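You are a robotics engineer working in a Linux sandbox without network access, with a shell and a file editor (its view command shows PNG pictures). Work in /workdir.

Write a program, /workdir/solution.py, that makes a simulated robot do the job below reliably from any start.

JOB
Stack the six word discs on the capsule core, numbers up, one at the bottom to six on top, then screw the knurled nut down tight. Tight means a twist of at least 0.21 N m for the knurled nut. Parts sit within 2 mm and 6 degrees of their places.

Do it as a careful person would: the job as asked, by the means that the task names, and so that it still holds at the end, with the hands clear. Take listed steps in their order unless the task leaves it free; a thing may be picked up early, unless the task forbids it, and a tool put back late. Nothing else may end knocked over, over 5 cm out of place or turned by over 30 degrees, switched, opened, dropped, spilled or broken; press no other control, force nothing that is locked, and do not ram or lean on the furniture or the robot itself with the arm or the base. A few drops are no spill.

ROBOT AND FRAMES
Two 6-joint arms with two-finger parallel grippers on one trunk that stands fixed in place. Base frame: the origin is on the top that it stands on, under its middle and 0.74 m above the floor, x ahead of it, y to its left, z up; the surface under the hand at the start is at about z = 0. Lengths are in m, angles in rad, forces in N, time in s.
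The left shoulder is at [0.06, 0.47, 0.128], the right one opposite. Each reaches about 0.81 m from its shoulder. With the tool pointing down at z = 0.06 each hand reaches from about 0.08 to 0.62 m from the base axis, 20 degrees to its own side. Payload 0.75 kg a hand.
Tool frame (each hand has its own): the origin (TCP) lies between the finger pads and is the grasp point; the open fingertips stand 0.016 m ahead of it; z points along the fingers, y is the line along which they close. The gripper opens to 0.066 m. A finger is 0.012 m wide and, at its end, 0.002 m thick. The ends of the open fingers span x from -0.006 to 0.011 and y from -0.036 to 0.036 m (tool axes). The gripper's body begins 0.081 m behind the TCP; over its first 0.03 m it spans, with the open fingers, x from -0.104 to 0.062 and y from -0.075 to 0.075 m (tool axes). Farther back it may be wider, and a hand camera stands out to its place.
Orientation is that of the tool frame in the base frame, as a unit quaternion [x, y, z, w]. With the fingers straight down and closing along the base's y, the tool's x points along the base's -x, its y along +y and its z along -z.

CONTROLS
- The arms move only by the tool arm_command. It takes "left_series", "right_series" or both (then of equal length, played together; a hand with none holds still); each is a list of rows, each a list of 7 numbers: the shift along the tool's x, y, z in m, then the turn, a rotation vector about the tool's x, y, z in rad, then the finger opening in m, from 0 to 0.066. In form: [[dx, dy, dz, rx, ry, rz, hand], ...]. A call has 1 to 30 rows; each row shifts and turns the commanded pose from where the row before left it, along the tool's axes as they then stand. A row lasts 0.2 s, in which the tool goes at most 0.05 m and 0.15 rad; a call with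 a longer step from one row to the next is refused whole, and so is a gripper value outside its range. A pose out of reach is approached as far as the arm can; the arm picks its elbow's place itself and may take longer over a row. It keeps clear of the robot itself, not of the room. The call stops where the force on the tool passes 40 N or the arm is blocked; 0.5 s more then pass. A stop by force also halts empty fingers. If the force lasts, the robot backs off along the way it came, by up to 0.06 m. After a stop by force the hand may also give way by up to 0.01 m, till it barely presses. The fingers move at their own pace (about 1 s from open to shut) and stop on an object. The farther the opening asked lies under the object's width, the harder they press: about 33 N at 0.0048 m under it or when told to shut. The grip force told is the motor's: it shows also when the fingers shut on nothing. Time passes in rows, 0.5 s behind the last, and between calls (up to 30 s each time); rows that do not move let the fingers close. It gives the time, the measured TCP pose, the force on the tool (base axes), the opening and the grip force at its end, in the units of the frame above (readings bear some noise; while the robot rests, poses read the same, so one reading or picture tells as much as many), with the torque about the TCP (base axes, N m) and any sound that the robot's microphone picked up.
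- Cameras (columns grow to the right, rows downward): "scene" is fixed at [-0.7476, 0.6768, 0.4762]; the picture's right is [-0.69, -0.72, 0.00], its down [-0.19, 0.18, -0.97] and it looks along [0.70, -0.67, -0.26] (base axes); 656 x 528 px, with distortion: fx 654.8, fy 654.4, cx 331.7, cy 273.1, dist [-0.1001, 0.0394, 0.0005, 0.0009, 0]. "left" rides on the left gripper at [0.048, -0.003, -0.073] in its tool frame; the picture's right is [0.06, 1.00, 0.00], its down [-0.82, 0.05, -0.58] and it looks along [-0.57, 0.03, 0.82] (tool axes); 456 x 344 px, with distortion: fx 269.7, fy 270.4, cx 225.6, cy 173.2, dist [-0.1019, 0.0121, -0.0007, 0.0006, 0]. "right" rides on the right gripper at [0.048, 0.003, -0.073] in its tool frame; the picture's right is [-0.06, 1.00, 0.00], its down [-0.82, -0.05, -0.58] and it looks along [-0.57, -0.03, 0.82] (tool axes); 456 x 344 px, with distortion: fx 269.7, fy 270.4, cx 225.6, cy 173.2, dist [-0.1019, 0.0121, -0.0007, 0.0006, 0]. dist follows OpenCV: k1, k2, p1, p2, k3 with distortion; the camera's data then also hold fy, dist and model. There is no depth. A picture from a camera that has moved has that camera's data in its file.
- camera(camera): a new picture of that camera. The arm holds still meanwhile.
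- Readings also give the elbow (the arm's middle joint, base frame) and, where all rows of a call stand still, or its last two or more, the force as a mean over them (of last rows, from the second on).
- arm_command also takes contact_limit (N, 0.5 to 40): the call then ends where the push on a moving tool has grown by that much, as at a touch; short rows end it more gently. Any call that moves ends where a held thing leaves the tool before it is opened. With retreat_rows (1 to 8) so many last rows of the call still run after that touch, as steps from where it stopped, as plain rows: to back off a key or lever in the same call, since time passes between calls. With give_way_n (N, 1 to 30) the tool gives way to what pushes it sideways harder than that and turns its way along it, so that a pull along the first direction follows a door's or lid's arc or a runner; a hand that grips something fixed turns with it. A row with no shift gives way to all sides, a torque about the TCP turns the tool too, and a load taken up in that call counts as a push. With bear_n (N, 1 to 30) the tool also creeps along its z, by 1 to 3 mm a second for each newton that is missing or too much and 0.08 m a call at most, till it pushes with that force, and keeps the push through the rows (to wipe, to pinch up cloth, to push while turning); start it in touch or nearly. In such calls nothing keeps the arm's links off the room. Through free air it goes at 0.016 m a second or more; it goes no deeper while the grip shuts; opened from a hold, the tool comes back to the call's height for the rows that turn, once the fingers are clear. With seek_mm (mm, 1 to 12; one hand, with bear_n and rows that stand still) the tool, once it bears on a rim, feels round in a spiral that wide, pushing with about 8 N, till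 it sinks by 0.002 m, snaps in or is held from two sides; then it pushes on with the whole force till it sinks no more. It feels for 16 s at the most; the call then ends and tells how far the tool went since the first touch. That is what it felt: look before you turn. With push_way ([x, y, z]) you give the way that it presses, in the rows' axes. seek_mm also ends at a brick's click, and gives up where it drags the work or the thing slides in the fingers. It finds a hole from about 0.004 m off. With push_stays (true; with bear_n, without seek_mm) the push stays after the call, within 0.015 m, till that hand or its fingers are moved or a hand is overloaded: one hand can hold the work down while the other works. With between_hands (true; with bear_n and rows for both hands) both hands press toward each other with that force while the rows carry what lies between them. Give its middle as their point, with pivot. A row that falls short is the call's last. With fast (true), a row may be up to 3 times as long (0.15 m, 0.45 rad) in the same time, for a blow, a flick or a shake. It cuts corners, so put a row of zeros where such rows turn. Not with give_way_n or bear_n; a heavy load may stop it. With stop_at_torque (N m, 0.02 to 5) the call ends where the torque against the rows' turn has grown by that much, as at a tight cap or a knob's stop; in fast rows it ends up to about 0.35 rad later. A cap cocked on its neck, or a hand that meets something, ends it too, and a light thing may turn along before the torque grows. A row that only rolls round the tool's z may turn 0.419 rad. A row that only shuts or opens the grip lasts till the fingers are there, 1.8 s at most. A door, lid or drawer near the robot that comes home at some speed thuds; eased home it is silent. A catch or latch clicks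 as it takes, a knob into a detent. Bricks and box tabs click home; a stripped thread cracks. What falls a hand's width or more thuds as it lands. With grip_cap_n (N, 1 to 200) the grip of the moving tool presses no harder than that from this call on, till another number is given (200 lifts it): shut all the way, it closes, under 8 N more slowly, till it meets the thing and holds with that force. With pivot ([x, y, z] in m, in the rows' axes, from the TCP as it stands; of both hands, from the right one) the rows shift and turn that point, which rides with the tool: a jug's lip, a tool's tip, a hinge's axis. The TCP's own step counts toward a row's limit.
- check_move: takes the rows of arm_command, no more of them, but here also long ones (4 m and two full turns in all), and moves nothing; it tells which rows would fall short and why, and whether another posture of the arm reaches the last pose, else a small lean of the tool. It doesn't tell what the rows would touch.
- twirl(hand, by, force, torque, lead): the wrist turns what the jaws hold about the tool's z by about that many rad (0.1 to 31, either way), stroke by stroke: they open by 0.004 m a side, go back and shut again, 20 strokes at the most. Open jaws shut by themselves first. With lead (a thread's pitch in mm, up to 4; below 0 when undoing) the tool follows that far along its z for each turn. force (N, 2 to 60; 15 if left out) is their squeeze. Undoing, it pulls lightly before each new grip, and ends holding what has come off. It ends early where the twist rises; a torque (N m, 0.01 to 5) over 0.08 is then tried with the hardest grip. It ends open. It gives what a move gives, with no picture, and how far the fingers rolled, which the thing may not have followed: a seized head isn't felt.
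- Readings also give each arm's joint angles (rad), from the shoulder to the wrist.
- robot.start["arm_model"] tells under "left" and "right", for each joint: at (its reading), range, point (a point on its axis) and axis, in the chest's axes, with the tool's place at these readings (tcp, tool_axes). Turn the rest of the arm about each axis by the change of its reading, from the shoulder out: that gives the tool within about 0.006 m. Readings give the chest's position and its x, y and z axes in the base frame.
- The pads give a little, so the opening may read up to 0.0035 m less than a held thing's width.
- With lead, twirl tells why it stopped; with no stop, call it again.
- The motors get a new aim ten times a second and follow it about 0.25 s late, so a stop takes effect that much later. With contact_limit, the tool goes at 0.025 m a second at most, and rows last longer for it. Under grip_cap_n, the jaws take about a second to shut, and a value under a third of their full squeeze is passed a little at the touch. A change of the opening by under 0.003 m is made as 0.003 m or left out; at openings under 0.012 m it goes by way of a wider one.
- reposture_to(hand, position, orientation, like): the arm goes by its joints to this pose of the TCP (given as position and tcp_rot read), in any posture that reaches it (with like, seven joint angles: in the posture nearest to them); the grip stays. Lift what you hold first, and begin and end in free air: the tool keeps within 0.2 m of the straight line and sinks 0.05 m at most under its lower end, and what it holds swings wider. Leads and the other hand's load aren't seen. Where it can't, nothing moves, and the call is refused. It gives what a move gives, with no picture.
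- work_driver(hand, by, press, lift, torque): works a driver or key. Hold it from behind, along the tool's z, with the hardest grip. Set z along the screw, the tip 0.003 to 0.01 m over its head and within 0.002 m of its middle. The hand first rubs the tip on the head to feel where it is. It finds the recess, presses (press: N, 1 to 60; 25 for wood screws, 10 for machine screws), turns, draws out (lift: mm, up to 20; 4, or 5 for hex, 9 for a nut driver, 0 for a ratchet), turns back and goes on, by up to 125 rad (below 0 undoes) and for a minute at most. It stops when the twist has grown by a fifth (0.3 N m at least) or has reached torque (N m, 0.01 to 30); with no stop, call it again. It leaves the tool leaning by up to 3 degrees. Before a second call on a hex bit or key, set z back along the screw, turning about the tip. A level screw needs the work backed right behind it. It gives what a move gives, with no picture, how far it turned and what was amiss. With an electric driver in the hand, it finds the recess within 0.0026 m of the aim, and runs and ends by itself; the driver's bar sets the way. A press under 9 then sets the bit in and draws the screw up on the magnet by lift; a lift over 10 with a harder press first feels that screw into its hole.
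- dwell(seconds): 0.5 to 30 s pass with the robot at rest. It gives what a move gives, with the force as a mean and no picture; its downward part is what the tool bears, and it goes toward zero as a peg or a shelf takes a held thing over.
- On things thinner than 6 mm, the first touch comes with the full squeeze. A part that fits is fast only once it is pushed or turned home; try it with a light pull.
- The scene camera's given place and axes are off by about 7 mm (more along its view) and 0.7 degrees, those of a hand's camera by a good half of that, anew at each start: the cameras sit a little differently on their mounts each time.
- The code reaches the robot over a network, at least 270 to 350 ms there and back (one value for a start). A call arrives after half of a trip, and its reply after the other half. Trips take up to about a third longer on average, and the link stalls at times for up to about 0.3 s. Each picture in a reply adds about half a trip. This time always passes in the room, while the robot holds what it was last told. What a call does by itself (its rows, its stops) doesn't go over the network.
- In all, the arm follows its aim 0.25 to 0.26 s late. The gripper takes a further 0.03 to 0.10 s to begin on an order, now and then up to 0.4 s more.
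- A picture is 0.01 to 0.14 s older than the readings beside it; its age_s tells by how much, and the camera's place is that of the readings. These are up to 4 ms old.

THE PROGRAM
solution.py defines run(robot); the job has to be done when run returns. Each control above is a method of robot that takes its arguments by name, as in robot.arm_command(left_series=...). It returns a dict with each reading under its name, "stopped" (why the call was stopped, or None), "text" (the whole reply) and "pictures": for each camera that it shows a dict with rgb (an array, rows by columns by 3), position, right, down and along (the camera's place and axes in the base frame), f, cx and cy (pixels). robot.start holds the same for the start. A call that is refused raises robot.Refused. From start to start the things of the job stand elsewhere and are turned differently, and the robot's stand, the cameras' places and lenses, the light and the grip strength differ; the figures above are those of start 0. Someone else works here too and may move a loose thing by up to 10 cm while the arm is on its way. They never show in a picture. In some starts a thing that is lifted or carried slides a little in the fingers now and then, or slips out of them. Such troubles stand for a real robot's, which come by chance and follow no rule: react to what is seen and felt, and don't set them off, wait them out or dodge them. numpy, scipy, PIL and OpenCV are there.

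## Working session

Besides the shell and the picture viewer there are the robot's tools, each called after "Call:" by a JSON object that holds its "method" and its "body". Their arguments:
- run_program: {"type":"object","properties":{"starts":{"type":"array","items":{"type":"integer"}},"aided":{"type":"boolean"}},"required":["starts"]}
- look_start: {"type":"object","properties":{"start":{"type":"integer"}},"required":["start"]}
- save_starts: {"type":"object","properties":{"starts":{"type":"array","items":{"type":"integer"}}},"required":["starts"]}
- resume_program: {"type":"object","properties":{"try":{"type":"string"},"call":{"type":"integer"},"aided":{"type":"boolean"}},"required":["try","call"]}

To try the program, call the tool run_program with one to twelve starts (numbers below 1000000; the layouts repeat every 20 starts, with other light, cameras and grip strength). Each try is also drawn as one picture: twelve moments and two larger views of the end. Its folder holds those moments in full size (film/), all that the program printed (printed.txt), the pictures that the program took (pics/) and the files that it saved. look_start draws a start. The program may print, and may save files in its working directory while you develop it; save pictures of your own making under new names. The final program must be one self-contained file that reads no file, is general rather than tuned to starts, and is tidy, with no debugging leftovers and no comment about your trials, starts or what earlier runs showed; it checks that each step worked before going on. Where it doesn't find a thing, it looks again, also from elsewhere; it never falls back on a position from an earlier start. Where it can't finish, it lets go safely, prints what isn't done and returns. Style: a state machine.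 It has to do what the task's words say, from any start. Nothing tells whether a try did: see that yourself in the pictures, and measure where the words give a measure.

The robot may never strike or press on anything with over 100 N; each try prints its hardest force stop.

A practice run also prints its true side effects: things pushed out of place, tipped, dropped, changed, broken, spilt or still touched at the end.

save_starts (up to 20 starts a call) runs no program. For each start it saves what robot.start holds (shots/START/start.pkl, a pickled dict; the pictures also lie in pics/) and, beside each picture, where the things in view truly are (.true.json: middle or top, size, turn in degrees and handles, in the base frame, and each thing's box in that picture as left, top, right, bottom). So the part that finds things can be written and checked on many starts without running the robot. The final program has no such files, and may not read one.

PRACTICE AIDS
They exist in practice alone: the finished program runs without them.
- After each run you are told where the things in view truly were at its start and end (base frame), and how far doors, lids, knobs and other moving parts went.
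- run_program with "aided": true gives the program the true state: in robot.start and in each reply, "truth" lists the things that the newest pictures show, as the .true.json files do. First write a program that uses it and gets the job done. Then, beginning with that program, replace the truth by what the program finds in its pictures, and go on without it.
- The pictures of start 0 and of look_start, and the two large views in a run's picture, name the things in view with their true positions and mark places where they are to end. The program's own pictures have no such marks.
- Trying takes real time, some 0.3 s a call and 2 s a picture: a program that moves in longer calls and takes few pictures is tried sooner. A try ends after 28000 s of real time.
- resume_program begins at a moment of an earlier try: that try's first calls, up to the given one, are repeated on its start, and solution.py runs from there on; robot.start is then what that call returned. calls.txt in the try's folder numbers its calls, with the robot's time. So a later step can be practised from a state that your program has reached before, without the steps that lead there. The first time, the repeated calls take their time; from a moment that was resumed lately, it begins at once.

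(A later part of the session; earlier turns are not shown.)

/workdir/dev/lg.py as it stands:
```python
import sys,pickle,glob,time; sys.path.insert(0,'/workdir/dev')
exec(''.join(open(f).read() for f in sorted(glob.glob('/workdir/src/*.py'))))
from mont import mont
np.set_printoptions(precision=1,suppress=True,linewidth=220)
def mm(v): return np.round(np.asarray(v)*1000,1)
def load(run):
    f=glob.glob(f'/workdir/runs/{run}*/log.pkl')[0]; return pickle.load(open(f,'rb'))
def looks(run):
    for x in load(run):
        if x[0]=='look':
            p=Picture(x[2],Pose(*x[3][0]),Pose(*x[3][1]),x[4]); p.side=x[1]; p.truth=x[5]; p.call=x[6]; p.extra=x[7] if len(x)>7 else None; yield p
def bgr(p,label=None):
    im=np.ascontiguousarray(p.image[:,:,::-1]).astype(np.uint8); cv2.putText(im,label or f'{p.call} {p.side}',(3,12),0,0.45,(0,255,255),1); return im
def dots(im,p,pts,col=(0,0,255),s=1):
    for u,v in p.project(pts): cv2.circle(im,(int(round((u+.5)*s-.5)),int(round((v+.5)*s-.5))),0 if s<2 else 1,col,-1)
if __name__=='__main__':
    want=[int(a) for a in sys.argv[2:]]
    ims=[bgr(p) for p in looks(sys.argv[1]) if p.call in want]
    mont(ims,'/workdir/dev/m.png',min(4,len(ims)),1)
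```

```bash
cd /workdir && cat src/20_vision.py
```

```text
# ---------------------------------------------------------------- pictures

class Picture:
    """A hand camera's picture, with the poses of the camera and the tool when it was taken."""

    def __init__(self, data, camera, tool, gap):
        self.image = np.asarray(data["rgb"], np.float32)
        self.crisp = self.image - cv2.GaussianBlur(self.image, (0, 0), 3.0)
        self.focal = np.array([data["f"], data.get("fy", data["f"])], float)
        self.centre = np.array([data["cx"], data["cy"]], float)
        self.lens = np.array(data.get("dist", np.zeros(5)), float)
        self.camera, self.tool, self.gap = camera, tool, gap
        brightness = self.image.mean(axis=2)
        bright = brightness > 0.65 * np.percentile(brightness, 90)
        self.white = np.median(self.image[bright], axis=0)
        self.level = float(self.white.mean())
        self.grain = float(np.percentile(np.linalg.norm(self.crisp[bright], axis=1), 30))
        self.fingers = self.mask([])
        for side in (1, -1):
            a, b, c, d = self.project(tool.place(finger_outline(gap, side)))
            wedge = np.array([b + 900 * unit(a - b), b, c, c + 900 * unit(d - c)])
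            cv2.fillConvexPoly(self.fingers, np.round(wedge).astype(np.int32), 1)
        self.fingers = cv2.dilate(self.fingers, np.ones((7, 7), np.uint8))

    def project(self, points):
        local = self.camera.local(points)
        depth = np.maximum(local[..., 2], 0.01)
        x, y = np.clip(local[..., 0] / depth, -1.5, 1.5), np.clip(local[..., 1] / depth, -1.5, 1.5)
        k1, k2, p1, p2, k3 = self.lens
        r = x * x + y * y
        gain = 1 + r * (k1 + r * (k2 + r * k3))
        u = x * gain + 2 * p1 * x * y + p2 * (r + 2 * x * x)
        v = y * gain + p1 * (r + 2 * y * y) + 2 * p2 * x * y
        return np.stack([u, v], axis=-1) * self.focal + self.centre

    def pixel_size(self, point):
        return float(self.camera.local(point)[2] / self.focal[0])

    def sample(self, pixels, crisp=False):
        """The colours at these pixels; if crisp, less the soft shading around them."""
        grid = pixels.astype(np.float32).reshape(pixels.shape[0], -1, 2)
        values = cv2.remap(self.crisp if crisp else self.image, grid, None, cv2.INTER_LINEAR, borderMode=cv2.BORDER_REPLICATE)
        return values.reshape(pixels.shape[:-1] + (3,))

    def mask(self, solids, margin=0):
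        """The pixels that these convex solids cover."""
        covered = np.zeros(self.image.shape[:2], np.uint8)
        for solid in solids:
            hull = cv2.convexHull(np.round(self.project(solid) * 16).astype(np.int32))
            cv2.fillConvexPoly(covered, hull, 1, shift=4)
        return cv2.dilate(covered, np.ones((2 * margin + 1,) * 2, np.uint8))

    def shows(self, pixels, hidden):
        """Which of these pixels lie in the picture and outside the mask."""
        height, width = hidden.shape
        u, v = np.round(pixels[..., 0]).astype(int), np.round(pixels[..., 1]).astype(int)
        inside = (u > 2) & (u < width - 3) & (v > 2) & (v < height - 3)
        return inside & (hidden[np.clip(v, 0, height - 1), np.clip(u, 0, width - 1)] == 0)

    def outline(self, pose, solid, spacing=2.5):
        """Points on a convex solid's outline, in its own frame, with their outward normals."""
        pixels = self.project(pose.place(solid))
        first = cv2.convexHull(pixels.astype(np.float32), returnPoints=False).ravel()
        second = np.roll(first, -1)
        sides = pixels[second] - pixels[first]
        lengths = np.maximum(np.linalg.norm(sides, axis=1), 1e-6)
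        ends = np.cumsum(lengths)
        along = np.linspace(0, ends[-1], int(np.clip(ends[-1] / spacing, 24, 200)), endpoint=False)
        side = np.searchsorted(ends, along, side="right")
        share = (1 - (ends[side] - along) / lengths[side])[:, None]
        normals = unit(sides[side][:, ::-1] * [1, -1])
        return solid[first[side]] * (1 - share) + solid[second[side]] * share, normals

    def edges(self, pixels, normals, reach, polarity):
        """The offset of the edge along each normal, and its contrast.

        Polarity 1 asks for an edge that is brighter outside, -1 darker outside, 0 for any.
        """
        steps = np.arange(-reach - 1.5, reach + 1.51, 0.5)
        lines = pixels[:, None] + steps[None, :, None] * normals[:, None]
        sideways = normals[:, None, ::-1] * [1, -1]
        profile = sum(self.sample(lines + shift * sideways) for shift in (-1, 0, 1)) / 3
        change, steps = profile[:, 3:] - profile[:, :-3], (steps[3:] + steps[:-3]) / 2
        polarity = np.broadcast_to(polarity, len(pixels))[:, None]
        slope = np.where(polarity == 0, np.linalg.norm(change, axis=2) / np.sqrt(3),
                         change.mean(axis=2) * polarity)
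        peaks = (slope[:, 1:-1] >= slope[:, :-2]) & (slope[:, 1:-1] >= slope[:, 2:])
        merit = np.where(peaks, slope[:, 1:-1], 0) * np.exp(-0.5 * (steps[1:-1] / reach) ** 2)
        best, rows = merit.argmax(axis=1) + 1, np.arange(len(pixels))
        before, peak, after = (slope[rows, best + k] for k in (-1, 0, 1))
        fraction = (after - before) / np.maximum(2 * (2 * peak - before - after), 1e-6)
        contrast = np.where(merit.max(axis=1) > 0, peak, 0) / self.level
        return steps[best] + 0.5 * np.clip(fraction, -1, 1), contrast

    def plan_view(self, z, cell, hidden):
        """The picture laid out on the level z: its points, their colours and which are seen."""
        x, y, height = self.camera.position - z * UP
        span = 1.35 * height
        xs = np.arange(max(WORK_AREA[0], x - span), min(WORK_AREA[1], x + span), cell)
        ys = np.arange(max(WORK_AREA[2], y - span), min(WORK_AREA[3], y + span), cell)
        points = np.stack(np.broadcast_arrays(xs[None], ys[:, None], z), axis=-1)
        pixels = self.project(points)
        seen = self.shows(pixels, hidden) & (np.hypot(points[..., 0] - x, points[..., 1] - y) < span)
        return points, self.sample(pixels), seen


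def camera_pose(data):
    return Pose(np.array(data["position"]), proper(np.array([data["right"], data["down"], data["along"]]).T))


def finger_outline(gap, side):
    return (FINGER_OUTLINE + [0, gap / 2, 0]) * [1, side, 1]


def strongest(score, least, spacing, most):
    """The row and column of the highest local peaks of a score map."""
    peaks = (score >= cv2.dilate(score, np.ones((spacing, spacing), np.uint8))) & (score > least)
    return sorted(zip(*np.nonzero(peaks)), key=lambda cell: -score[cell])[:most]


@dataclass
class Fit:
    pose: Pose
    support: float   # the share of the visible outline that lies on an edge
    visible: float   # the share of the outline that is in view


def slide_onto_edges(picture, pose, contour, reach):
    """Shift a model across the view to where most of its outline lies on edges."""
    points, normals, polarity, _ = contour(pose)
    if len(points) < 12:
        return pose
    pixels = picture.project(pose.place(points))
    steps = np.arange(-reach, reach + 0.1, 1.5)
    shifts = np.stack(np.meshgrid(steps, steps), axis=-1).reshape(-1, 1, 2)
    change = picture.sample(pixels + shifts + 1.5 * normals) - picture.sample(pixels + shifts - 1.5 * normals)
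    slope = np.where(polarity == 0, np.linalg.norm(change, axis=2) / np.sqrt(3), change.mean(axis=2) * polarity)
    best = shifts[np.tanh(slope / (0.15 * picture.level)).mean(axis=1).argmax(), 0]
    shift = picture.camera.axes[:, :2] @ best * picture.pixel_size(pose.position)
    return Pose(pose.position + shift, pose.axes)


def fit_contour(picture, pose, contour, reaches, shift_slack, turn_slack, least_contrast):
    """Move a model until its outline lies on the picture's edges.

    contour(pose) gives the visible outline's points, normals and polarities, and its share of
    the whole. The slacks tell how far the model may plausibly be from the pose given.
    """
    guess = pose
    stiffness = 1 / np.r_[np.broadcast_to(shift_slack, 3), np.broadcast_to(turn_slack, 3)] ** 2
    for reach in reaches:
        points, normals, polarity, visible = contour(pose)
        if len(points) < 12:
            return Fit(pose, 0.0, 0.0)
        pixels = picture.project(pose.place(points))
        offsets, contrast = picture.edges(pixels, normals, reach, polarity)
        targets = pixels + offsets[:, None] * normals
        trust = np.clip(contrast / least_contrast - 0.7, 0, 1)
        for _ in range(4):
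            world = pose.place(points)
            pixels = picture.project(world)
            miss = ((targets - pixels) * normals).sum(axis=1)
            slopes = np.stack([((picture.project(world + 1e-5 * axis) - pixels) * normals).sum(axis=1) / 1e-5
                               for axis in np.eye(3)], axis=1)
            slopes = np.hstack([slopes, np.cross(world - pose.position, slopes)])
            weights = trust / (1 + (miss / (0.25 * reach)) ** 2)
            drift = np.r_[pose.position - guess.position, turn_vector(pose.axes @ guess.axes.T)]
            step = np.linalg.solve(slopes.T @ (slopes * weights[:, None]) + np.diag(stiffness),
                                   slopes.T @ (weights * miss) - stiffness * drift)
            pose = Pose(pose.position + step[:3], turn(step[3:]) @ pose.axes)
    return Fit(pose, float(np.mean((contrast > least_contrast) & (np.abs(miss) < 0.9))), visible)


# ---------------------------------------------------------------- what the pictures show

def fit_fingers(picture):
    """Where the fingertips, and so the tool, truly are in the picture."""
    def contour(pose):
        points, normals = [], []
        for side in (1, -1):
            corners = finger_outline(picture.gap, side)
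            pixels = picture.project(pose.place(corners))
            for k in range(3):
                share = np.linspace(0.14, 0.86, 16)[:, None]
                points.append(corners[k] * (1 - share) + corners[k + 1] * share)
                normals.append(np.tile(unit(pixels[k + 1] - pixels[k])[::-1] * [-side, side], (16, 1)))
        return np.vstack(points), np.vstack(normals), np.ones(96), 1.0

    fits = []
    for farther in (0.0, -0.005, 0.005, -0.01, 0.01):
        guess = Pose(picture.tool.position + farther * picture.camera.axes[:, 2], picture.tool.axes)
        guess = slide_onto_edges(picture, guess, contour, 30)
        fits.append(fit_contour(picture, guess, contour, (7, 5, 3, 2, 2), 0.01, 0.008, 0.08))
    return max(fits, key=lambda fit: fit.support)


def fit_holder(picture, pose, covers, turn_slack, search):
    """Fit the core's holder; covers are solids that may stand in front of it."""
    hidden = picture.fingers | picture.mask(covers, 4)

    def contour(pose):
        solids = [pose.place(solid) for solid in HOLDER_SOLIDS]
        body = picture.mask(solids)
        collar = picture.mask(solids[1:] + [pose.place(prism(SHAFT_RADIUS, 0, CORE_TIP, 12))], 2)
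        pieces, whole = [], 0
        for solid, polarity in [(s, 1) for s in HOLDER_SOLIDS] + [(b, -1) for b in HOLDER_BOLTS]:
            points, normals = picture.outline(pose, solid)
            pixels = picture.project(pose.place(points))
            beside = np.clip(pixels + 2 * normals, 3, np.array(body.shape[::-1]) - 4)
            outer = picture.shows(beside, body if polarity > 0 else collar)
            keep = outer & picture.shows(pixels, hidden)
            pieces.append((points[keep], normals[keep], np.full(keep.sum(), polarity)))
            whole += outer.sum()
        points, normals, polarity = (np.concatenate(column) for column in zip(*pieces))
        return points, normals, polarity, len(points) / max(whole, len(points), 1)

    pose = slide_onto_edges(picture, pose, contour, search / picture.pixel_size(pose.position))
    return fit_contour(picture, pose, contour, (7, 5, 3, 2, 2), 0.02, turn_slack, 0.05)


def find_holder(picture):
    """The best fit of the holder anywhere in the picture, or None."""
    cell = 0.002
    points, colours, seen = picture.plan_view(0.008, cell, picture.fingers)
    darkness = (np.clip((0.5 - colours.mean(axis=2) / picture.level) / 0.12, -1, 1) * seen).astype(np.float32)
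    x, y = np.meshgrid(np.arange(-30, 31) * cell, np.arange(-30, 31) * cell)
    yaws, scores = np.radians(np.arange(0, 180, 12)), []
    for yaw in yaws:
        across, along = x * np.cos(yaw) + y * np.sin(yaw), y * np.cos(yaw) - x * np.sin(yaw)
        beyond = np.minimum(np.hypot(x, y) - 0.026, np.maximum(abs(across) - 0.012, abs(along) - 0.044))
        inner, outer = (beyond < -0.001) & (np.hypot(x, y) > 0.019), (beyond > 0.004) & (beyond < 0.012)
        scores.append(cv2.filter2D(darkness, -1, inner / inner.sum() - outer / outer.sum(),
                                   borderType=cv2.BORDER_CONSTANT))
    scores, fits = np.array(scores), []
    for peak in strongest(scores.max(axis=0), 0.8, 15, 4):
        guess = upright(points[peak] * [1, 1, 0], yaws[scores[:, peak[0], peak[1]].argmax()])
        fit = fit_holder(picture, guess, [], (0.03, 0.03, 0.2), 0.01)
        fit = fit_holder(picture, fit.pose, [], (0.03, 0.03, 0.1), 0.0)
        if fit.support > 0.7 and fit.visible > 0.6 and abs(fit.pose.position[2]) < 0.04 and slant(fit.pose.axes) < 0.2:
            fits.append(fit)
    return max(fits, key=lambda fit: fit.support * fit.visible, default=None)


def part_contour(picture, part, pose, hidden):
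    """The rims of a part's top face, and the lower edges of its walls where these show."""
    bevel = NUT_BEVEL if part == NUT else 0.0
    radius, height = KNURL_RADIUS if part == NUT else DISC_RADIUS, part_height(part)
    points, normals = picture.outline(pose, prism(radius, bevel - height, -bevel))
    wall = points[:, 2] < -bevel - 0.001
    pieces = [picture.outline(pose, ring(radius, -bevel)), (points[wall], normals[wall]),
              picture.outline(pose, ring(NUT_FLAT_RADIUS if part == NUT else HOLE_RADIUS))]
    if part != NUT:
        points, normals = picture.outline(pose, ring(HOLE_RADIUS, -height))
        sight = pose.local(picture.camera.position) - points
        through = np.linalg.norm((points + sight * height / sight[:, 2:])[:, :2], axis=1) < HOLE_RADIUS
        pieces.append((points[through], normals[through]))
    points, normals = (np.concatenate(column) for column in zip(*pieces))
    keep = picture.shows(picture.project(pose.place(points)), hidden)
    return points[keep], normals[keep], np.zeros(keep.sum()), keep.mean()


def search_part(picture, part, pose, hidden, across, along, grain=0.8):
    """Try a part within these distances across and along the line of sight.

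    Gives the best place at each distance from the camera, the best of them first.
    """
    points, normals, _, visible = part_contour(picture, part, pose, hidden)
    if len(points) < 12:
        return [Fit(pose, 0.0, 0.0)]
    size, sight = picture.pixel_size(pose.position), unit(pose.position - picture.camera.position)
    middle = picture.project(pose.position)
    spokes = picture.project(pose.place(points)) - middle
    distance = np.linalg.norm(pose.position - picture.camera.position)
    step = max(grain, across / size / 12)
    steps = np.arange(-int(across / size / step), int(across / size / step) + 1) * step
    shifts, fits = np.stack(np.meshgrid(steps, steps), axis=-1).reshape(-1, 1, 2), []
    for farther in np.linspace(-along, along, 2 * int(along / distance * np.abs(spokes).max() / grain) + 3):
        pixels = middle + spokes * distance / (distance + farther) + shifts
        inner, on, outer = (picture.sample(pixels + offset * normals, True) for offset in (-1.2, 0, 1.2))
        contrast = (cv2.blur(outer - inner, (3, 1)) ** 2).sum(axis=2)
        if part == NUT:
            contrast += 2 * ((outer + inner - 2 * on) ** 2).sum(axis=2)
        score = np.tanh(np.sqrt(contrast) / (0.035 * picture.level + 6 * picture.grain)).mean(axis=1)
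        shift = picture.camera.axes[:, :2] @ shifts[score.argmax(), 0] * size * (1 + farther / distance)
        fits.append(Fit(Pose(pose.position + sight * farther + shift, pose.axes), float(score.max()), visible))
    return sorted(fits, key=lambda fit: -fit.support)


def fit_part(picture, part, pose, hidden, across, along, turn_slack=0.01):
    """Fit a disc or the nut near this pose of its top face."""
    guesses = [fit.pose for fit in search_part(picture, part, pose, hidden, across, along)[:3]]
    if part == NUT:
        size = picture.pixel_size(guesses[0].position)
        return search_part(picture, part, guesses[0], hidden, 1.6 * size, 8 * size, 0.2)[0]
    return max((fit_contour(picture, guess, lambda pose: part_contour(picture, part, pose, hidden),
                            (2, 1.5, 1.5), 0.003, turn_slack, 0.02) for guess in guesses + [pose]),
               key=lambda fit: fit.support)


def fit_held(picture, part, pose):
    """Fit a part in the fingers, where it may have slid, or swung about the line of the pinch."""
    fit = fit_part(picture, part, pose, picture.fingers, 0.003, 0.003, 0.1)
    if fit.support > CLEAR_SUPPORT:
        return fit
    swung = [fit_part(picture, part, Pose(pose.position, turn(picture.tool.axes[:, 1] * swing) @ pose.axes),
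                      picture.fingers, 0.008, 0.01, 0.1) for swing in (0.0, -0.2, 0.2, -0.4, 0.4)]
    return max([fit] + swung, key=lambda fit: fit.support - 0.2 * np.linalg.norm(turn_vector(fit.pose.axes @ pose.axes.T)))


def read_face(picture, pose, hidden):
    """The colour of a round face against the table's white, and whether it bears print."""
    pixels = picture.project(pose.place(np.vstack([ring(r) for r in np.linspace(0.0058, 0.0118, 6)])))
    seen = picture.shows(pixels, hidden).reshape(6, -1)
    if seen.mean() < 0.2:
        return np.zeros(3), False
    colours = picture.sample(pixels).reshape(6, -1, 3) / picture.white
    shade = colours.mean(axis=2)
    detail = np.abs(shade - (np.roll(shade, 3, axis=1) + np.roll(shade, -3, axis=1)) / 2)
    colour = np.median(colours[seen], axis=0)
    least = np.interp(np.linalg.norm(pose.position - picture.camera.position), PRINT_DISTANCES, LEAST_PRINT)
    return colour, bool(np.percentile(detail[seen], 80) > least * max(colour.mean(), 0.05))


def stands_alone(picture, pose, colour, hidden):
    """Whether a nut of this colour at this pose is a thing of its own.

    A drawing has lines around it, and a corner of the stand is as dark as much of its surroundings.
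    """
    around = (picture.mask([pose.place(prism(0.024, -0.016, 0.002))])
              > (picture.mask([pose.place(prism(0.0155, -0.0145, 0.0))], 3) | hidden))
    detail = np.linalg.norm(cv2.GaussianBlur(picture.crisp, (0, 0), 0.7), axis=2)
    return (around.sum() > 20 and np.percentile(detail[around], 75) < 0.05 * picture.level
            and max(colour.max(), np.percentile(picture.image[around], 25) / picture.level) > 0.45)


def disc_by_colour(colour):
    """The number of the coloured disc that has this colour; None for a grey."""
    hue, saturation, _ = cv2.cvtColor(np.float32([[colour]]), cv2.COLOR_RGB2HSV)[0, 0]
    if saturation < 0.2:
        return None
    return min(DISC_HUES, key=lambda disc: abs(wrap(np.radians(hue - DISC_HUES[disc]))))


def round_spots(picture, hidden):
    """Rough poses of whatever is round and about as wide as a disc, best first."""
    level = 0.014
    cell = float(np.clip(0.005 * (picture.camera.position[2] - level), 0.0008, 0.0014))
    points, colours, seen = picture.plan_view(level, cell, hidden)
    colours = cv2.GaussianBlur(colours / picture.level, (0, 0), 0.8)
    dx, dy = (cv2.Sobel(colours, cv2.CV_32F, *order, scale=0.125) for order in ((1, 0), (0, 1)))
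    weight = (seen / ((dx * dx + dy * dy).sum(axis=2) + 0.025 ** 2)).astype(np.float32)
    cosine, sine = (dx * dx - dy * dy).sum(axis=2) * weight, (2 * dx * dy).sum(axis=2) * weight
    half = int(0.021 / cell)
    x, y = np.meshgrid(np.arange(-half, half + 1) * cell, np.arange(-half, half + 1) * cell)
    radii, scores, bearing = np.arange(0.0125, 0.0181, 0.0011), [], 2 * np.arctan2(y, x)
    for radius in radii:
        band = np.exp(-0.5 * ((np.hypot(x, y) - radius) / 0.0006) ** 2)
        scores.append(sum(cv2.filter2D(field, -1, band * wave / band.sum(), borderType=cv2.BORDER_CONSTANT)
                          for field, wave in ((cosine, np.cos(bearing)), (sine, np.sin(bearing)))))
    return [points[peak] for peak in strongest(np.max(scores, axis=0), 0.25, int(0.016 / cell), 14)]


@dataclass
class Sighting:
    part: int
    pose: Pose
    printed: bool
    eye: np.ndarray


def identify(picture, point, hidden, across):
    """The disc or nut whose top face lies about this far across the view from a point, or None."""
    eye = picture.camera.position
    depth = 0.17 * np.linalg.norm(point - eye)
    fit = fit_part(picture, GREY_DISC, upright(point), hidden, across, depth)
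    colour, printed = read_face(picture, fit.pose, hidden)
    part = disc_by_colour(colour) or (GREY_DISC if printed and fit.support > 0.7 else NUT)
    if part == NUT:
        fit = fit_part(picture, NUT, upright(point), hidden, max(across, 0.008), depth)
        colour, printed = read_face(picture, fit.pose, hidden)
        if fit.support < 0.7 or printed or not stands_alone(picture, fit.pose, colour, hidden):
            return None
    underside = fit.pose.position[2] - part_height(part)
    if fit.support < LEAST_SUPPORT or fit.visible < 0.6 or colour.max() < 0.15 or not -0.02 < underside < 0.045:
        return None
    return Sighting(part, fit.pose, printed, eye)


def find_parts(picture, hidden):
    """Sightings of the discs and the nut that the picture shows."""
    found = [identify(picture, point, hidden, 0.002) for point in round_spots(picture, hidden)]
    return [sighting for sighting in found if sighting]
```

```bash
cd /workdir && sed -n 1,420p src/40_job.py
```

```text
# ---------------------------------------------------------------- the job

class State(Enum):
    PREPARE = auto()
    FIND_CORE = auto()
    FIND_PART = auto()
    PICK = auto()
    CARRY = auto()
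    ALIGN = auto()
    THREAD_DISC = auto()
    SEAT_NUT = auto()
    RUN_DOWN = auto()
    TIGHTEN = auto()
    INSPECT = auto()
    SET_DOWN = auto()
    RECOVER = auto()
    FINISH = auto()
    END = auto()


class Job:
    """The state machine. Each state does its step, checks it and gives the next state."""

    def __init__(self, robot):
        self.robot = robot
        self.arms, self.arm, self.lean = [], None, 0.0
        self.holder, self.viewed = None, None     # the holder's pose; the arm and lean that measured it
        self.sightings, self.hints = [], []       # parts seen so far; places worth a look
        self.refuted = []                         # places where a close look did not find the part
        self.part, self.tries = 1, 0              # the part that is due; failed tries at it
        self.target, self.held = None, None       # its pose where it lies; in the tool frame
        self.touches, self.places = 0, []         # its touches on the tip; where parts were taken
        self.strokes, self.twists = 0, []         # strokes at the nut; twists that it has taken
        self.tops, self.done = [], False          # the nut's heights at each grip; whether it is tight

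    def run(self):
        steps = {
            State.PREPARE: self.prepare,
            State.FIND_CORE: self.find_core,
            State.FIND_PART: self.find_part,
            State.PICK: self.pick,
            State.CARRY: self.carry,
            State.ALIGN: self.align,
            State.THREAD_DISC: self.thread_disc,
            State.SEAT_NUT: self.seat_nut,
            State.RUN_DOWN: self.run_down,
            State.TIGHTEN: self.tighten,
            State.INSPECT: self.inspect,
            State.SET_DOWN: self.set_down,
            State.RECOVER: self.recover,
            State.FINISH: self.finish,
        }
        state = State.PREPARE
        while state is not State.END:
            try:
                state = steps[state]()
            except (Trouble, self.robot.Refused) as trouble:
                print(f"{state.name}, {part_name(self.part)}: {trouble}")
                self.tries += 1
                state = State.RECOVER if self.tries < MOST_TRIES else State.FINISH

    # ------------------------------------------------------------ finding things

    def prepare(self):
        """Draw both hands back from the leaflet and to their sides, where they overlook the table."""
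        self.arms = self.arms or [Arm(self.robot, side) for side in ("left", "right")]
        for arm in self.arms:
            self.arm = arm
            x, y, z = arm.pose.position
            arm.go(Pose(np.array([min(x, PARKING[0]), y, max(z, PARKING[2])]), arm.pose.axes))
            arm.park()
        return State.FIND_CORE

    def find_core(self):
        pictures = [arm.look() for arm in self.arms]
        fits = [find_holder(picture) for picture in pictures]
        for arm, position in self.sweep():
            if any(fits):
                break
            fits = [find_holder(self.look_from(arm, position))]
        if not any(fits):
            raise Trouble("the core's holder is nowhere to be seen")
        self.holder = max(filter(None, fits), key=lambda fit: fit.support * fit.visible).pose
        for picture in pictures:
            self.note(picture)
        return State.FIND_PART

    def find_part(self):
        """Look about until two views agree on where the part lies, then choose the arm for it."""
        sweep, followed = self.sweep(), []
        while (sighting := self.confirmed_sighting()) is None:
            hints = self.hints + [seen.pose.position for seen in reversed(self.sightings) if seen.part == self.part]
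            hints = [hint for hint in hints if all(flat_distance(hint, other) > 0.03 for other in followed)]
            if hints and len(followed) < 6:
                followed.append(hints[0])
                views = self.views_of(hints[0])
            elif sweep:
                views = [sweep.pop(0)]
            else:
                self.refuted = []
                raise Trouble("it is nowhere to be seen")
            for arm, position in views:
                self.note(self.look_from(arm, position))
        self.target, self.hints = sighting.pose, []
        leans = {arm: self.lean_for(arm) for arm in self.arms}
        self.use(min(self.arms, key=lambda arm: leans[arm] - 0.03 * (arm is self.arm)))
        self.lean = leans[self.arm]
        if self.viewed != (self.arm, self.lean):
            self.note(self.view_core())
        return State.PICK

    def sweep(self):
        """Viewpoints that together cover the table, as pairs of an arm and a position."""
        return [(arm, np.array([0.22, y * arm.outward, 0.2]))
                for arm in sorted(self.arms, key=lambda arm: arm is not self.arm)
                for y in np.linspace(0.03, 0.48, 6)]

    def views_of(self, point):
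        """Two viewpoints that look inward onto a place, short of where the leaflet may stand."""
        arm = self.arm if point[1] * self.arm.outward > -0.03 else self.arms[int(point[1] < 0)]
        x, y = np.clip(point[0], 0.18, 0.26), min(point[1] * arm.outward, 0.44)
        return [(arm, np.array([x, (y + aside) * arm.outward, 0.17])) for aside in (0.07, 0.0)]

    def look_from(self, arm, position):
        self.use(arm)
        arm.travel(Pose(position, arm.stance()))
        return arm.look()

    def use(self, arm):
        if arm is not self.arm:
            self.arm.park()
            self.arm = arm

    def behind_core(self, picture):
        """The pixels taken by the fingers, by the core and what is on it, and by the holder's bolts."""
        solids = [prism(0.018, 0.012, CORE_TIP)] + [ring(0.008, 0.006, 12, y) for y in (-BOLT_PLACE, BOLT_PLACE)]
        return picture.fingers | picture.mask([self.holder.place(solid) for solid in solids], 2)

    def note(self, picture):
        found = [seen for seen in find_parts(picture, self.behind_core(picture))
                 if flat_distance(seen.pose.position, self.holder.position) > 0.02]
        self.sightings += found
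        return found

    def confirmed_sighting(self):
        """The latest sighting of the part that a view from elsewhere bears out, or None."""
        sightings = [seen for seen in self.sightings if seen.part == self.part
                     and sum(flat_distance(seen.pose.position, place) < 0.03 for place in self.refuted) < 2]
        for seen in reversed(sightings):
            if any(np.linalg.norm(other.eye - seen.eye) > 0.05
                   and np.linalg.norm(other.pose.position - seen.pose.position) < 0.025 for other in sightings):
                return seen
        return None

    def forget(self, place):
        self.sightings = [seen for seen in self.sightings
                          if seen.part != self.part or flat_distance(seen.pose.position, place) > 0.04]
        self.hints.append(place)

    def lean_for(self, arm):
        """The least lean of the tool with which this arm reaches both the part and the core."""
        places = (self.target.position + UP * 0.03, self.holder.position * [1, 1, 0] + UP * 0.075)
        for lean in np.arange(0, MOST_LEAN, 0.04):
            if all(arm.chain.stretch(Pose(place, arm.stance(lean))) < EASY_STRETCH for place in places):
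                return float(lean)
        return MOST_LEAN

    def view_core(self):
        """Look at the core from above and measure its holder afresh; gives the picture."""
        arm = self.arm
        for aside, height in np.roll([(0.03, 0.11), (0.0, 0.14), (0.05, 0.13)], -self.tries, axis=0):
            arm.travel(Pose(self.holder.position * [1, 1, 0] + [0, aside * arm.outward, height], arm.stance(self.lean)))
            picture = arm.look()
            fit = find_holder(picture)
            if fit:
                self.holder, self.viewed = arm.level(fit.pose), (arm, self.lean)
                picture.camera, picture.tool = arm.pose.carry(arm.mount), arm.pose
                return picture
        raise Trouble("the core's holder does not show from above")

    def track_holder(self, picture, cover, search):
        """Refit the holder, of which the stack and this solid hide some."""
        stack = self.holder.place(prism(DISC_RADIUS, CORE_SEAT, self.stack_top()))
        fit = fit_holder(picture, self.holder, [cover, stack], 0.0005, search)
        if fit.support < 0.6:
            raise Trouble("the core's holder does not show clearly")
        self.holder = Pose(fit.pose.position, self.holder.axes)

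    def stack_top(self):
        """The height on which the part that is due will rest."""
        return CORE_SEAT + DISC_THICKNESS * (self.part - 1)

    # ------------------------------------------------------------ fetching a part

    def pick(self):
        arm, hold = self.arm, NUT_HOLD if self.part == NUT else DISC_HOLD
        stance, arm.opening = arm.stance(self.lean), PICK_OPENING

        def grasp(height=0.0):
            return Pose(self.target.position + UP * height - stance @ hold, stance)

        arm.travel(grasp(0.07 - self.target.position[2]))
        self.recognise(arm.look())
        arm.go(grasp(0.035), grasp(FINGERTIP - hold[2] + 0.006), pace=0.012)
        self.track_target(arm.look(), 0.008)
        arm.go(grasp(), pace=0.006)
        arm.settle(grasp().position, 0.0012, 0.0015)
        self.track_target(arm.look(), 0.004)
        arm.settle(grasp().position, 0.0012, 0.0015)
        arm.grip(0.0, grip_cap_n=FULL_SQUEEZE)
        self.forget(self.target.position)
        if not self.gripping():
            raise Trouble(f"the fingers shut to {arm.gap * 1000:.0f} mm")
        self.held = arm.pose.relative(self.target)
        self.places.append(self.target.position)
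        self.track_held(arm.look())
        return State.CARRY

    def recognise(self, picture):
        """Make sure from close by that the target is the part that is due, with its number up."""
        expected = self.target.position
        self.forget(expected)
        found = self.note(picture) + [identify(picture, expected, self.behind_core(picture), 0.015)]
        for seen in found:
            if seen and seen.part == self.part and flat_distance(seen.pose.position, expected) < 0.035:
                if self.part != NUT and not seen.printed:
                    raise Trouble("it shows no number")
                self.target = seen.pose
                return
        self.refuted.append(expected)
        raise Trouble("it does not show where it was seen before")

    def track_target(self, picture, search):
        fit = fit_part(picture, self.part, self.target, picture.fingers, search, search, 0.05)
        if fit.support < LEAST_SUPPORT:
            raise Trouble("it does not show under the fingers")
        self.target = fit.pose

    def track_held(self, picture):
        """Measure how the part lies in the fingers; gives the solid that it fills."""
        fit = fit_held(picture, self.part, self.arm.pose.carry(self.held))
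        if not self.gripping() or fit.support < LEAST_SUPPORT:
            raise Trouble("it does not show between the fingers")
        self.held = self.arm.pose.relative(fit.pose)
        return fit.pose.place(part_solid(self.part))

    def gripping(self):
        return self.arm.opening == 0 and -0.0045 < self.arm.gap - 2 * part_radius(self.part) < 0.002

    def carrying(self, underside):
        """The tool's pose that holds the part level, with the middle of its underside at this place."""
        stance = self.arm.stance(self.lean)
        axes = swing_onto(stance @ self.held.axes[:, 2], UP) @ stance
        return Pose(underside + UP * part_height(self.part) - axes @ self.held.position, axes)

    def over_tip(self, height):
        return self.carrying(self.holder.place(UP * CORE_TIP) + self.arm.aim.best() + UP * height)

    def off_tip(self):
        """The way from the core's tip to the middle of the held part's underside."""
        return self.arm.pose.carry(self.held).place(-UP * part_height(self.part)) - self.holder.place(UP * CORE_TIP)

    def placeable(self):
        """Whether the hand can hold the part level over the core; for the nut, with the tool upright."""
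        hover = self.over_tip(0.01)
        return (slant(-hover.axes) < (0.06 if self.part == NUT else MOST_LEAN + 0.1)
                and self.arm.chain.stretch(hover) < LONGEST_STRETCH)

    def measure(self, search):
        """Measure the held part and the core's holder in one picture."""
        picture = self.arm.look()
        self.track_holder(picture, self.track_held(picture), search)

    def carry(self):
        if self.placeable():
            self.arm.travel(self.over_tip(0.024))
            self.measure(0.01)
        self.touches = 0
        return State.ALIGN if self.placeable() else State.SET_DOWN

    def align(self):
        """Bring the part level to just above the tip, and correct by sight until it is centred."""
        arm = self.arm
        arm.go(self.over_tip(0.018), self.over_tip(0.01), pace=0.008)
        for _ in range(4):
            self.lower_over_tip(0.005)
            self.measure(0.004)
            miss = (self.off_tip() - arm.aim.best()) * [1, 1, 0]
            if np.linalg.norm(miss) < 0.0007:
                break
            arm.settle(arm.pose.position - miss, 0.0005, 0.002)
        if slant(arm.pose.carry(self.held).axes) > 0.07:
            raise Trouble("it hangs askew in the fingers")
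        return State.SEAT_NUT if self.part == NUT else State.THREAD_DISC

    def lower_over_tip(self, height):
        """Steer the part down to this height over the tip; tells whether it got there untouched."""
        for _ in range(40):
            miss = self.off_tip() - self.arm.aim.best()
            if miss[2] < height:
                return True
            if miss[2] < 0.0025 and self.arm.force[2] > TOUCH_FORCE:
                return False
            entered = miss[2] < -0.0015
            centred = np.hypot(miss[0], miss[1]) < 0.0007 + 0.15 * max(miss[2], 0)
            step = 0.0007 if -0.0015 < miss[2] < 0.002 else 0.0017
            self.arm.nudge(-miss * [1, 1, 0] * (not entered) - UP * step * (entered or centred))
        raise Trouble("the hand does not come to rest over the core")

    def thread_disc(self):
        """Slide the disc down the core and let go as low as the fingertips allow."""
        arm = self.arm
        entered = self.lower_over_tip(-0.004)
        self.measure(0.003)
        miss = self.off_tip()
        entered = entered and np.hypot(miss[0], miss[1]) < 0.0025 and slant(arm.pose.carry(self.held).axes) < 0.2
        arm.aim.learn(miss, entered)
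        if not entered:
            self.touches += 1
            if self.touches >= MOST_TOUCHES or not self.placeable():
                raise Trouble("it catches on the core's tip")
            return State.ALIGN
        arm.nudge(UP * min(0.0, self.stack_top() + 0.006 - CORE_TIP - miss[2]), 3)
        self.release()
        return State.INSPECT

    def release(self):
        self.held = None
        self.arm.grip(WIDE_OPEN)

    def set_down(self):
        """Lay the part on a free piece of the table, to take it anew."""
        self.tries += 1
        self.lay_down()
        return State.FIND_PART if self.tries < MOST_TRIES else State.FINISH

    def lay_down(self):
        arm, core = self.arm, self.holder.position
        taken = [core] + self.places + [seen.pose.position for seen in self.sightings]
        spots = [np.array([x, y, core[2]]) for x in np.arange(0.12, 0.21, 0.02) for y in np.arange(-0.34, 0.35, 0.02)]
        for hand, lean in ((arm, self.lean), (self.arms[int(core[1] < 0)], 0.0)):
            spots = [spot for spot in spots
                     if hand.chain.stretch(Pose(spot + UP * 0.03, hand.stance(lean))) < EASY_STRETCH - 0.01]
        spot = max(spots, key=lambda spot: min(0.08, *(flat_distance(spot, other) for other in taken))
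                   - 0.01 * flat_distance(spot, core))
        arm.travel(self.carrying(spot + UP * 0.02))
        arm.go(self.carrying(spot + UP * 0.004), pace=0.006)
        arm.settle(self.carrying(spot).position, 0.01, 0.001)
        self.release()
        self.hints = [spot]

    # ------------------------------------------------------------ the nut

    def seat_nut(self):
        """Set the nut on the core's tip and start its thread."""
        self.lower_over_tip(-0.003)
        self.measure(0.003)
        miss = self.off_tip()
        if np.hypot(miss[0], miss[1]) > 0.0015 or miss[2] > 0.002:
            self.touches += 1
            if self.touches >= MOST_TOUCHES:
                raise Trouble("it does not sit on the core's tip")
            return State.ALIGN
        self.held, self.strokes, self.twists = None, 0, []
        return self.stroke()

    def stroke(self):
        """Turn the nut as far as the wrist goes, pressing on it while the thread starts."""
        self.strokes += 1
        press = {"bear_n": 3} if self.strokes <= 2 else {}
        stop = self.arm.roll(WRIST_SWING - self.arm.angles[5], 0.3, stop_at_torque=SEATING_TWIST,
                             grip_cap_n=LIGHT_SQUEEZE, **press)
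        return State.TIGHTEN if stop else State.RUN_DOWN

    def run_down(self):
        if self.strokes >= MOST_STROKES:
            self.strokes = 0
            raise Trouble("it turns on without seating")
        self.regrip_nut(LIGHT_SQUEEZE)
        return self.stroke()

    def tighten(self):
        """Turn in small steps with the hardest grip, until the twist is there or the fingers wander.

        On the knurl the fingers slip and catch by turns, so a weak grip needs a longer way.
        """
        arm = self.arm
        self.regrip_nut(FULL_SQUEEZE)
        start, readings, twist = arm.pose.position, [0.0], 0.0
        while len(readings) < 30 and twist < AIMED_TWIST and flat_distance(arm.pose.position, start) < 0.0025:
            stop = arm.roll(0.03, rest=2)
            readings.append(arm.moment[2] - WRIST_FRICTION)
            twist = max(twist, np.mean(readings[-2:]))
            if stop:
                break
        if twist < SEATING_TWIST:
            return State.RUN_DOWN
        self.twists.append(twist)
        if len(self.twists) % 4 and (len(self.twists) < 2 or max(self.twists) < AIMED_TWIST):
            return State.TIGHTEN
        self.release()
        return State.INSPECT

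    def regrip_nut(self, squeeze):
        """Open, swing the wrist back, centre the fingers on the nut by sight and shut them."""
        arm, place = self.arm, self.arm.pose.position
        arm.grip(WIDE_OPEN)
        arm.settle(place, 0.005, 0.005)
        stop = arm.roll(-WRIST_SWING - arm.angles[5])
        if stop:
            raise Trouble(stop)
        nut = self.nut_on_core(arm.look())
        if nut is None:
            raise Trouble("it does not show on the core")
        self.tops.append(nut.position[2] - self.holder.position[2])
        goal = np.r_[(nut.position - arm.pose.axes[:, 0] * 0.001)[:2], self.holder.position[2] + SCREWING_HEIGHT]
        if not (arm.settle(goal, 0.0012, 0.002) or arm.settle(goal, 0.002, 0.003)):
            raise Trouble("the fingers do not come to rest around it")
```

```bash
cd /workdir && sed -n '421,$p' src/40_job.py
```

```text
        arm.grip(0.0, grip_cap_n=squeeze)
        if not self.gripping():
            raise Trouble(f"the fingers shut to {arm.gap * 1000:.0f} mm")

    def nut_on_core(self, picture):
        """The pose of the nut's top if the picture shows it on the core, else None."""
        top = self.holder.place(UP * (NUT_STARTED + NUT_SEATED) / 2)
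        fit = fit_part(picture, NUT, upright(top), picture.fingers, 0.007, 0.008)
        if fit.support < LEAST_SUPPORT or read_face(picture, fit.pose, picture.fingers)[1]:
            return None
        self.track_holder(picture, fit.pose.place(prism(DISC_RADIUS, -0.02, 0.0)), 0.005)
        return fit.pose

    # ------------------------------------------------------------ checks and troubles

    def inspect(self):
        """See what is on top of the core, and go on from there."""
        picture = self.view_core()
        if self.part == NUT:
            return self.inspect_nut(picture)
        top = self.holder.place(UP * (self.stack_top() + DISC_THICKNESS))
        fit = fit_part(picture, self.part, upright(top), picture.fingers, 0.004, 0.012, 0.05)
        colour, printed = read_face(picture, fit.pose, picture.fingers)
        if fit.support > LEAST_SUPPORT and printed and (disc_by_colour(colour) or GREY_DISC) == self.part:
            if fit.pose.position[2] > top[2] + 0.005:
                raise Trouble("it hangs high on the core")
            self.part, self.tries, self.hints, self.refuted = self.part + 1, 0, [], []
        else:
            self.note(picture)
        return State.FIND_PART

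    def inspect_nut(self, picture):
        nut = self.nut_on_core(picture)
        if nut is None:
            self.note(picture)
            return State.FIND_PART
        self.done = max(self.twists, default=0.0) >= TIGHT_TWIST and min(self.tops[-3:]) < NUT_STARTED - 0.0025
        self.tries += 1
        if self.tries >= MOST_TRIES or (self.done and max(self.twists) > TIGHT_TWIST + 0.03):
            return State.FINISH
        place = self.holder.place(UP * SCREWING_HEIGHT)
        self.arm.go(Pose(place + UP * 0.035, self.arm.stance()), Pose(place, self.arm.stance()), pace=0.01)
        return State.RUN_DOWN

    def recover(self):
        """Keep a part that is still in the fingers; otherwise let go and take stock."""
        if self.holder is None:
            return State.PREPARE
        if self.held is not None and self.gripping():
            return State.CARRY if self.tries % 3 else State.SET_DOWN
        self.release()
        self.hints.insert(0, self.arm.pose.position)
        return State.INSPECT

    def finish(self):
        """Let go of everything, draw the hand clear and tell what is left undone."""
        try:
            if self.held is not None and self.gripping():
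                self.lay_down()
            if self.arm:
                self.release()
                self.arm.park()
        except (Trouble, self.robot.Refused) as trouble:
            print(f"The hand could not be drawn clear: {trouble}")
        if self.done:
            print(f"Done: six discs are stacked and the nut has taken a twist of about {max(self.twists):.2f} N m.")
        else:
            left = [f"stacking disc {disc}" for disc in range(self.part, NUT)] + ["screwing the knurled nut down tight"]
            print("Not done:", ", ".join(left))
        return State.END


def run(robot):
    Job(robot).run()
```

```bash
cd /workdir && cat dev/lib.py dev/build.py dev/g2.py; cat dev/trace.py 2>/dev/null | head -80; ls dev; grep -v "^   \|^==" runs/021_start48/printed.txt | tail -30
```

```text
exec(open('/workdir/dev/lg.py').read().split("if __name__")[0])
def pics(run):
    """pictures with the state, part and last known holder"""
    part=st=holder=None
    for x in load(run):
        if x[0]=='state': st,part=x[1],x[2]; holder=x[4] and Pose(*x[4])
        if x[0]=='look':
            p=Picture(x[2],Pose(*x[3][0]),Pose(*x[3][1]),x[4]); p.side=x[1]; p.truth=x[5]; p.call=x[6]; p.run=run; p.state=st; p.part=part; p.holder=holder; yield p
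def held_sets(run):
    cur=None; out=[]
    for p in pics(run):
        if 0.02<p.gap<0.032:
            if p.state=='PICK': cur=(p.part,p,[]); out.append(cur)
            elif cur: cur[2].append(p)
    return out
def zoom(p,pos,pts=None,k=4,w=60,label=''):
    px=p.project(pos); M=np.array([[k,0,w*k-k*px[0]],[0,k,w*k-k*px[1]]]); im=cv2.warpAffine(bgr(p,' '),M,(int(2*w*k),int(2*w*k)),flags=cv2.INTER_CUBIC)
    if pts is not None:
        for u,v in p.project(pts)@M[:,:2].T+M[:,2]: cv2.circle(im,(int(round(u)),int(round(v))),1,(0,0,255),-1)
    cv2.putText(im,'%s %d %s'%(p.run[4:],p.call,label),(2,12),0,.45,(0,255,255),1); return im
import sys,glob
# usage: build.py [final | extra dev files...]
parts=sorted(glob.glob('/workdir/src/*.py'))
s=''.join(open(p).read() for p in parts)
if sys.argv[1:]!=['final']:
    for f in ['dev/trace.py']+sys.argv[1:]+['dev/tail.py']: s+='\n\n'+open('/workdir/'+f).read()
open('/workdir/solution.py','w').write(s)
exec(open('/workdir/dev/lib.py').read())
# holder fit residuals: green = supported, red = not
ims=[]
want=[int(a) for a in sys.argv[2:]]
_fc=fit_contour; K={}
def fit_contour(picture,pose,contour,reaches,*a):
    f=_fc(picture,pose,contour,reaches,*a); K['c']=contour; return f
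for p in pics(sys.argv[1]):
    if p.call in want:
        cover=[p.holder.place(prism(DISC_RADIUS,CORE_SEAT,.06))]
        f=fit_holder(p,p.holder,cover,0.0005,0.005); pts,n,pol,v=K['c'](f.pose)
        px=p.project(f.pose.place(pts)); off,con=p.edges(px,n,2,pol); good=(con>.05)&(abs(off)<.9)
        g=fit_holder(p,p.holder,cover,(.03,.03,.05),0.005)
        print(p.call,'%.2f'%f.support,'free %.2f'%g.support,np.round(np.degrees(turn_vector(g.pose.axes@f.pose.axes.T)),1),mm(g.pose.position-f.pose.position),'lowcon %.2f'%np.mean(con<.05))
        c=p.project(f.pose.position+UP*.01); k=3; w=100 if p.tool.position[2]<.09 else 75; k=300/w; M=np.array([[k,0,w*k-k*c[0]],[0,k,w*k-k*c[1]]])
        im=cv2.warpAffine((255*(bgr(p,' ')/255.)**.6).astype(np.uint8),M,(600,600),flags=cv2.INTER_CUBIC)
        for (u,v),ok in zip(px@M[:,:2].T+M[:,2],good): cv2.circle(im,(int(round(u)),int(round(v))),1,(0,255,0) if ok else (0,0,255),-1)
        ims.append(im)
mont(ims,'/workdir/dev/m.png',3,1)
import pickle, traceback, time as _time
np.set_printoptions(precision=1, suppress=True, linewidth=220)
LOG=[]; CALLS=[0]; TRUTH={}; VERBOSE=[True]; LAST={}
def mm(v): return np.round(np.asarray(v)*1000,1)
def deg(R): return np.round(np.degrees(turn_vector(R)),1)
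class Spy:
    def __init__(s,robot): s._r=robot; s.start=robot.start; s.Refused=robot.Refused; LOG.append(('start',robot.start)); TRUTH['now']=robot.start.get('truth')
    def __getattr__(s,name):
        f=getattr(s._r,name)
        def call(**k):
            r=f(**k); CALLS[0]+=1; LAST['time']=r.get('time',LAST.get('time'))
            if name=='camera': TRUTH['now']=r.get('truth'); LAST['pic']=r['pictures']
            else: LOG.append((name,k,r,CALLS[0]))
            if r.get('stopped') or name not in('camera','arm_command') or any(w in r['text'] for w in('sound','heard','reach')):
                print('   !![%d] %s:'%(CALLS[0],name),r.get('stopped'),{a:b for a,b in r.items() if not a.startswith(('left_','right_','chest','stopped')) and a not in('text','pictures','truth') and 'joints allow' not in a})
            return r
        return call

_look=Arm.look
def look(self):
    p=_look(self); p.call=CALLS[0]
    LOG.append(('look',self.side,LAST['pic'][self.side],[(q.position,q.axes) for q in(p.camera,p.tool)],p.gap,TRUTH['now'],CALLS[0]))
    return p
Arm.look=look
_glide=Arm.glide
def glide(self,goals,pace,**o):
    s=_glide(self,goals,pace,**o); g=goals[-1]
    if VERBOSE[0]: print('   [%d] %s -> %s err %s %s F %s gap %.1f'%(CALLS[0],self.side[0],mm(g.position),mm(self.pose.position-g.position),deg(self.pose.axes@g.axes.T),self.force,self.gap*1000))
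    return s
Arm.glide=glide
def show(tag,f,frame=None):
    p=f.pose if frame is None else frame.relative(f.pose)
    print('   [%d] %s s%.2f v%.2f %s axis %s'%(CALLS[0],tag,f.support,f.visible,mm(p.position),np.round(np.degrees(p.axes[:2,2]),1)))
def pp(p): return '%s ax %s'%(mm(p.position),np.round(np.degrees(p.axes[:2,2]),1))
def truth():
    return ' | '.join('%s %s y%.0f t%s'%(t['name'].split()[1][:4],(np.array(t['centre'])*1000).round().astype(int),t['yaw'],t['tilt']) for t in TRUTH['now'] or [] if t['name'] in('knurled nut','capsule core') or (t['name']=='word disc' and t['centre'][2]>0.0365))
def hook(cls,name,before=None,after=None):
    f=getattr(cls,name)
    def g(self,*a,**k):
        if before: before(self,*a)
        r=f(self,*a,**k)
        if after: after(self,r,*a)
        return r
    setattr(cls,name,g)
def spyfn(name):
    f=globals()[name]
    def g(*a,**k):
        r=f(*a,**k); LAST[name]=r; LAST[name+' args']=a; return r
    globals()[name]=g
for _n in('fit_part','fit_held','fit_holder','find_holder','read_face','fit_fingers'): spyfn(_n)
def say(s): print('   [%d] %s'%(CALLS[0],s))
def sv(f): return 's%.2f v%.2f'%(f.support,f.visible)
for _s in State:
    if hasattr(Job,_s.name.lower()):
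        hook(Job,_s.name.lower(),before=lambda j,_n=_s.name: (print('== %s part %d [%d] t %s cpu %.0f'%(_n,j.part,CALLS[0],LAST.get('time'),_time.process_time())),LOG.append(('state',_n,j.part,CALLS[0],j.holder and (j.holder.position,j.holder.axes)))))
hook(Arm,'calibrate',after=lambda a,r,p: say('%s mount %s n%d'%(a.side,mm(a.mount.position),len(a.mounts))))
hook(Arm,'settle',after=lambda a,r,p,*_: say('settle %s miss %s F %s'%(r,mm(a.pose.position-p),a.force)))
hook(Arm,'grip',after=lambda a,r,o: say('grip %.0f gap %.1f force %s at %s'%(o*1000,a.gap*1000,[x for x in LOG if x[0]=='arm_command'][-1][2][a.side+'_grasp_force'],mm(a.pose.position))))
hook(Arm,'roll',after=lambda a,r,*_: say('roll q7 %.3f lead %.3f at %s F %s M %s'%(a.angles[5],a.command[5]-a.angles[5],mm(a.pose.position),a.force,np.round(a.moment*100))))
hook(Aim,'learn',after=lambda a,r,o,e: say('LEARN %s %s -> aim %s'%(mm(o),e,mm(a.best()))))
hook(Job,'note',after=lambda j,r,p: say('note '+' '.join('%d%s%s'%(s.part,'' if s.printed or s.part==NUT else '?',mm(s.pose.position).round().astype(int)) for s in r)))
hook(Job,'pick',before=lambda j: say('arm %s lean %.2f target %s'%(j.arm.side,j.lean,mm(j.target.position))))
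hook(Job,'view_core',after=lambda j,r: say('holder %s %s tilt %s'%(sv(LAST['find_holder']),pp(LAST['find_holder'].pose),deg(j.arm.tilt))))
hook(Job,'recognise',after=lambda j,r,p: say('recognised '+pp(j.target)))
hook(Job,'track_target',after=lambda j,r,*a: say('target %s %s tool %s'%(sv(LAST['fit_part']),pp(j.target),pp(j.arm.pose.relative(j.target)))))
hook(Job,'track_held',after=lambda j,r,*a: say('held %s %s'%(sv(LAST['fit_held']),pp(j.held))))
hook(Job,'track_holder',after=lambda j,r,*a: say('holder %s %s'%(sv(LAST['fit_holder']),pp(j.holder))))
hook(Job,'off_tip',after=lambda j,r: say('    e %s F %s'%(mm(r),j.arm.force)))
hook(Job,'nut_on_core',after=lambda j,r,p: say('nut %s printed %s in holder %s  %s'%(sv(LAST['fit_part']),LAST['read_face'][1],r and mm(r.position-j.holder.position),truth())))
hook(Job,'inspect',after=lambda j,r: say('inspected %s top %s %s'%(sv(LAST['fit_part']),mm(LAST['fit_part'].pose.position-j.holder.position),LAST['read_face'][1])))
hook(Job,'tighten',after=lambda j,r: say('twists %s'%np.round(np.array(j.twists)*100)))
a1.py
a2.py
a3.py
a4.py
a5.py
a6.py
a7.py
base.py
build.py
c1.py
c2.py
c3.py
c4.py
c5.py
c6.py
c7.py
ed.py
f1.py
f2.py
f3.py
f4.py
f5.py
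f6.py
f7.py
faces.pkl
g1.py
g2.py
h2.py
h3.py
hold4.pkl
k1.py
k2.py
k3.py
k4.py
k5.py
k6.py
kin.py
lay.py
lg.py
lib.py
m.png
m2.png
mkres.py
mont.py
n1.py
n2.py
n3.py
p1.py
p10.py
p11.py
p2.py
p3.py
p4.py
p5.py
p6.py
p7.py
p8.py
p9.py
pnp4.pkl
q1.py
q2.py
q3.py
q4.py
r1.py
res.py
rows.pkl
sc0.png
sc12.png
sc16.png
sc4.png
sc8.png
shots.py
spots.pkl
t1.py
t2.py
t3.py
t4.py
tail.py
trace.py
v1.py
v2.py
vis.py
PICK, the knurled nut: it does not show where it was seen before
RUN_DOWN, the knurled nut: the core's holder does not show clearly
INSPECT, the knurled nut: the core's holder does not show from above
RUN_DOWN, the knurled nut: the core's holder does not show clearly
INSPECT, the knurled nut: the core's holder does not show from above
RUN_DOWN, the knurled nut: the core's holder does not show clearly
INSPECT, the knurled nut: the core's holder does not show from above
Not done: screwing the knurled nut down tight
```

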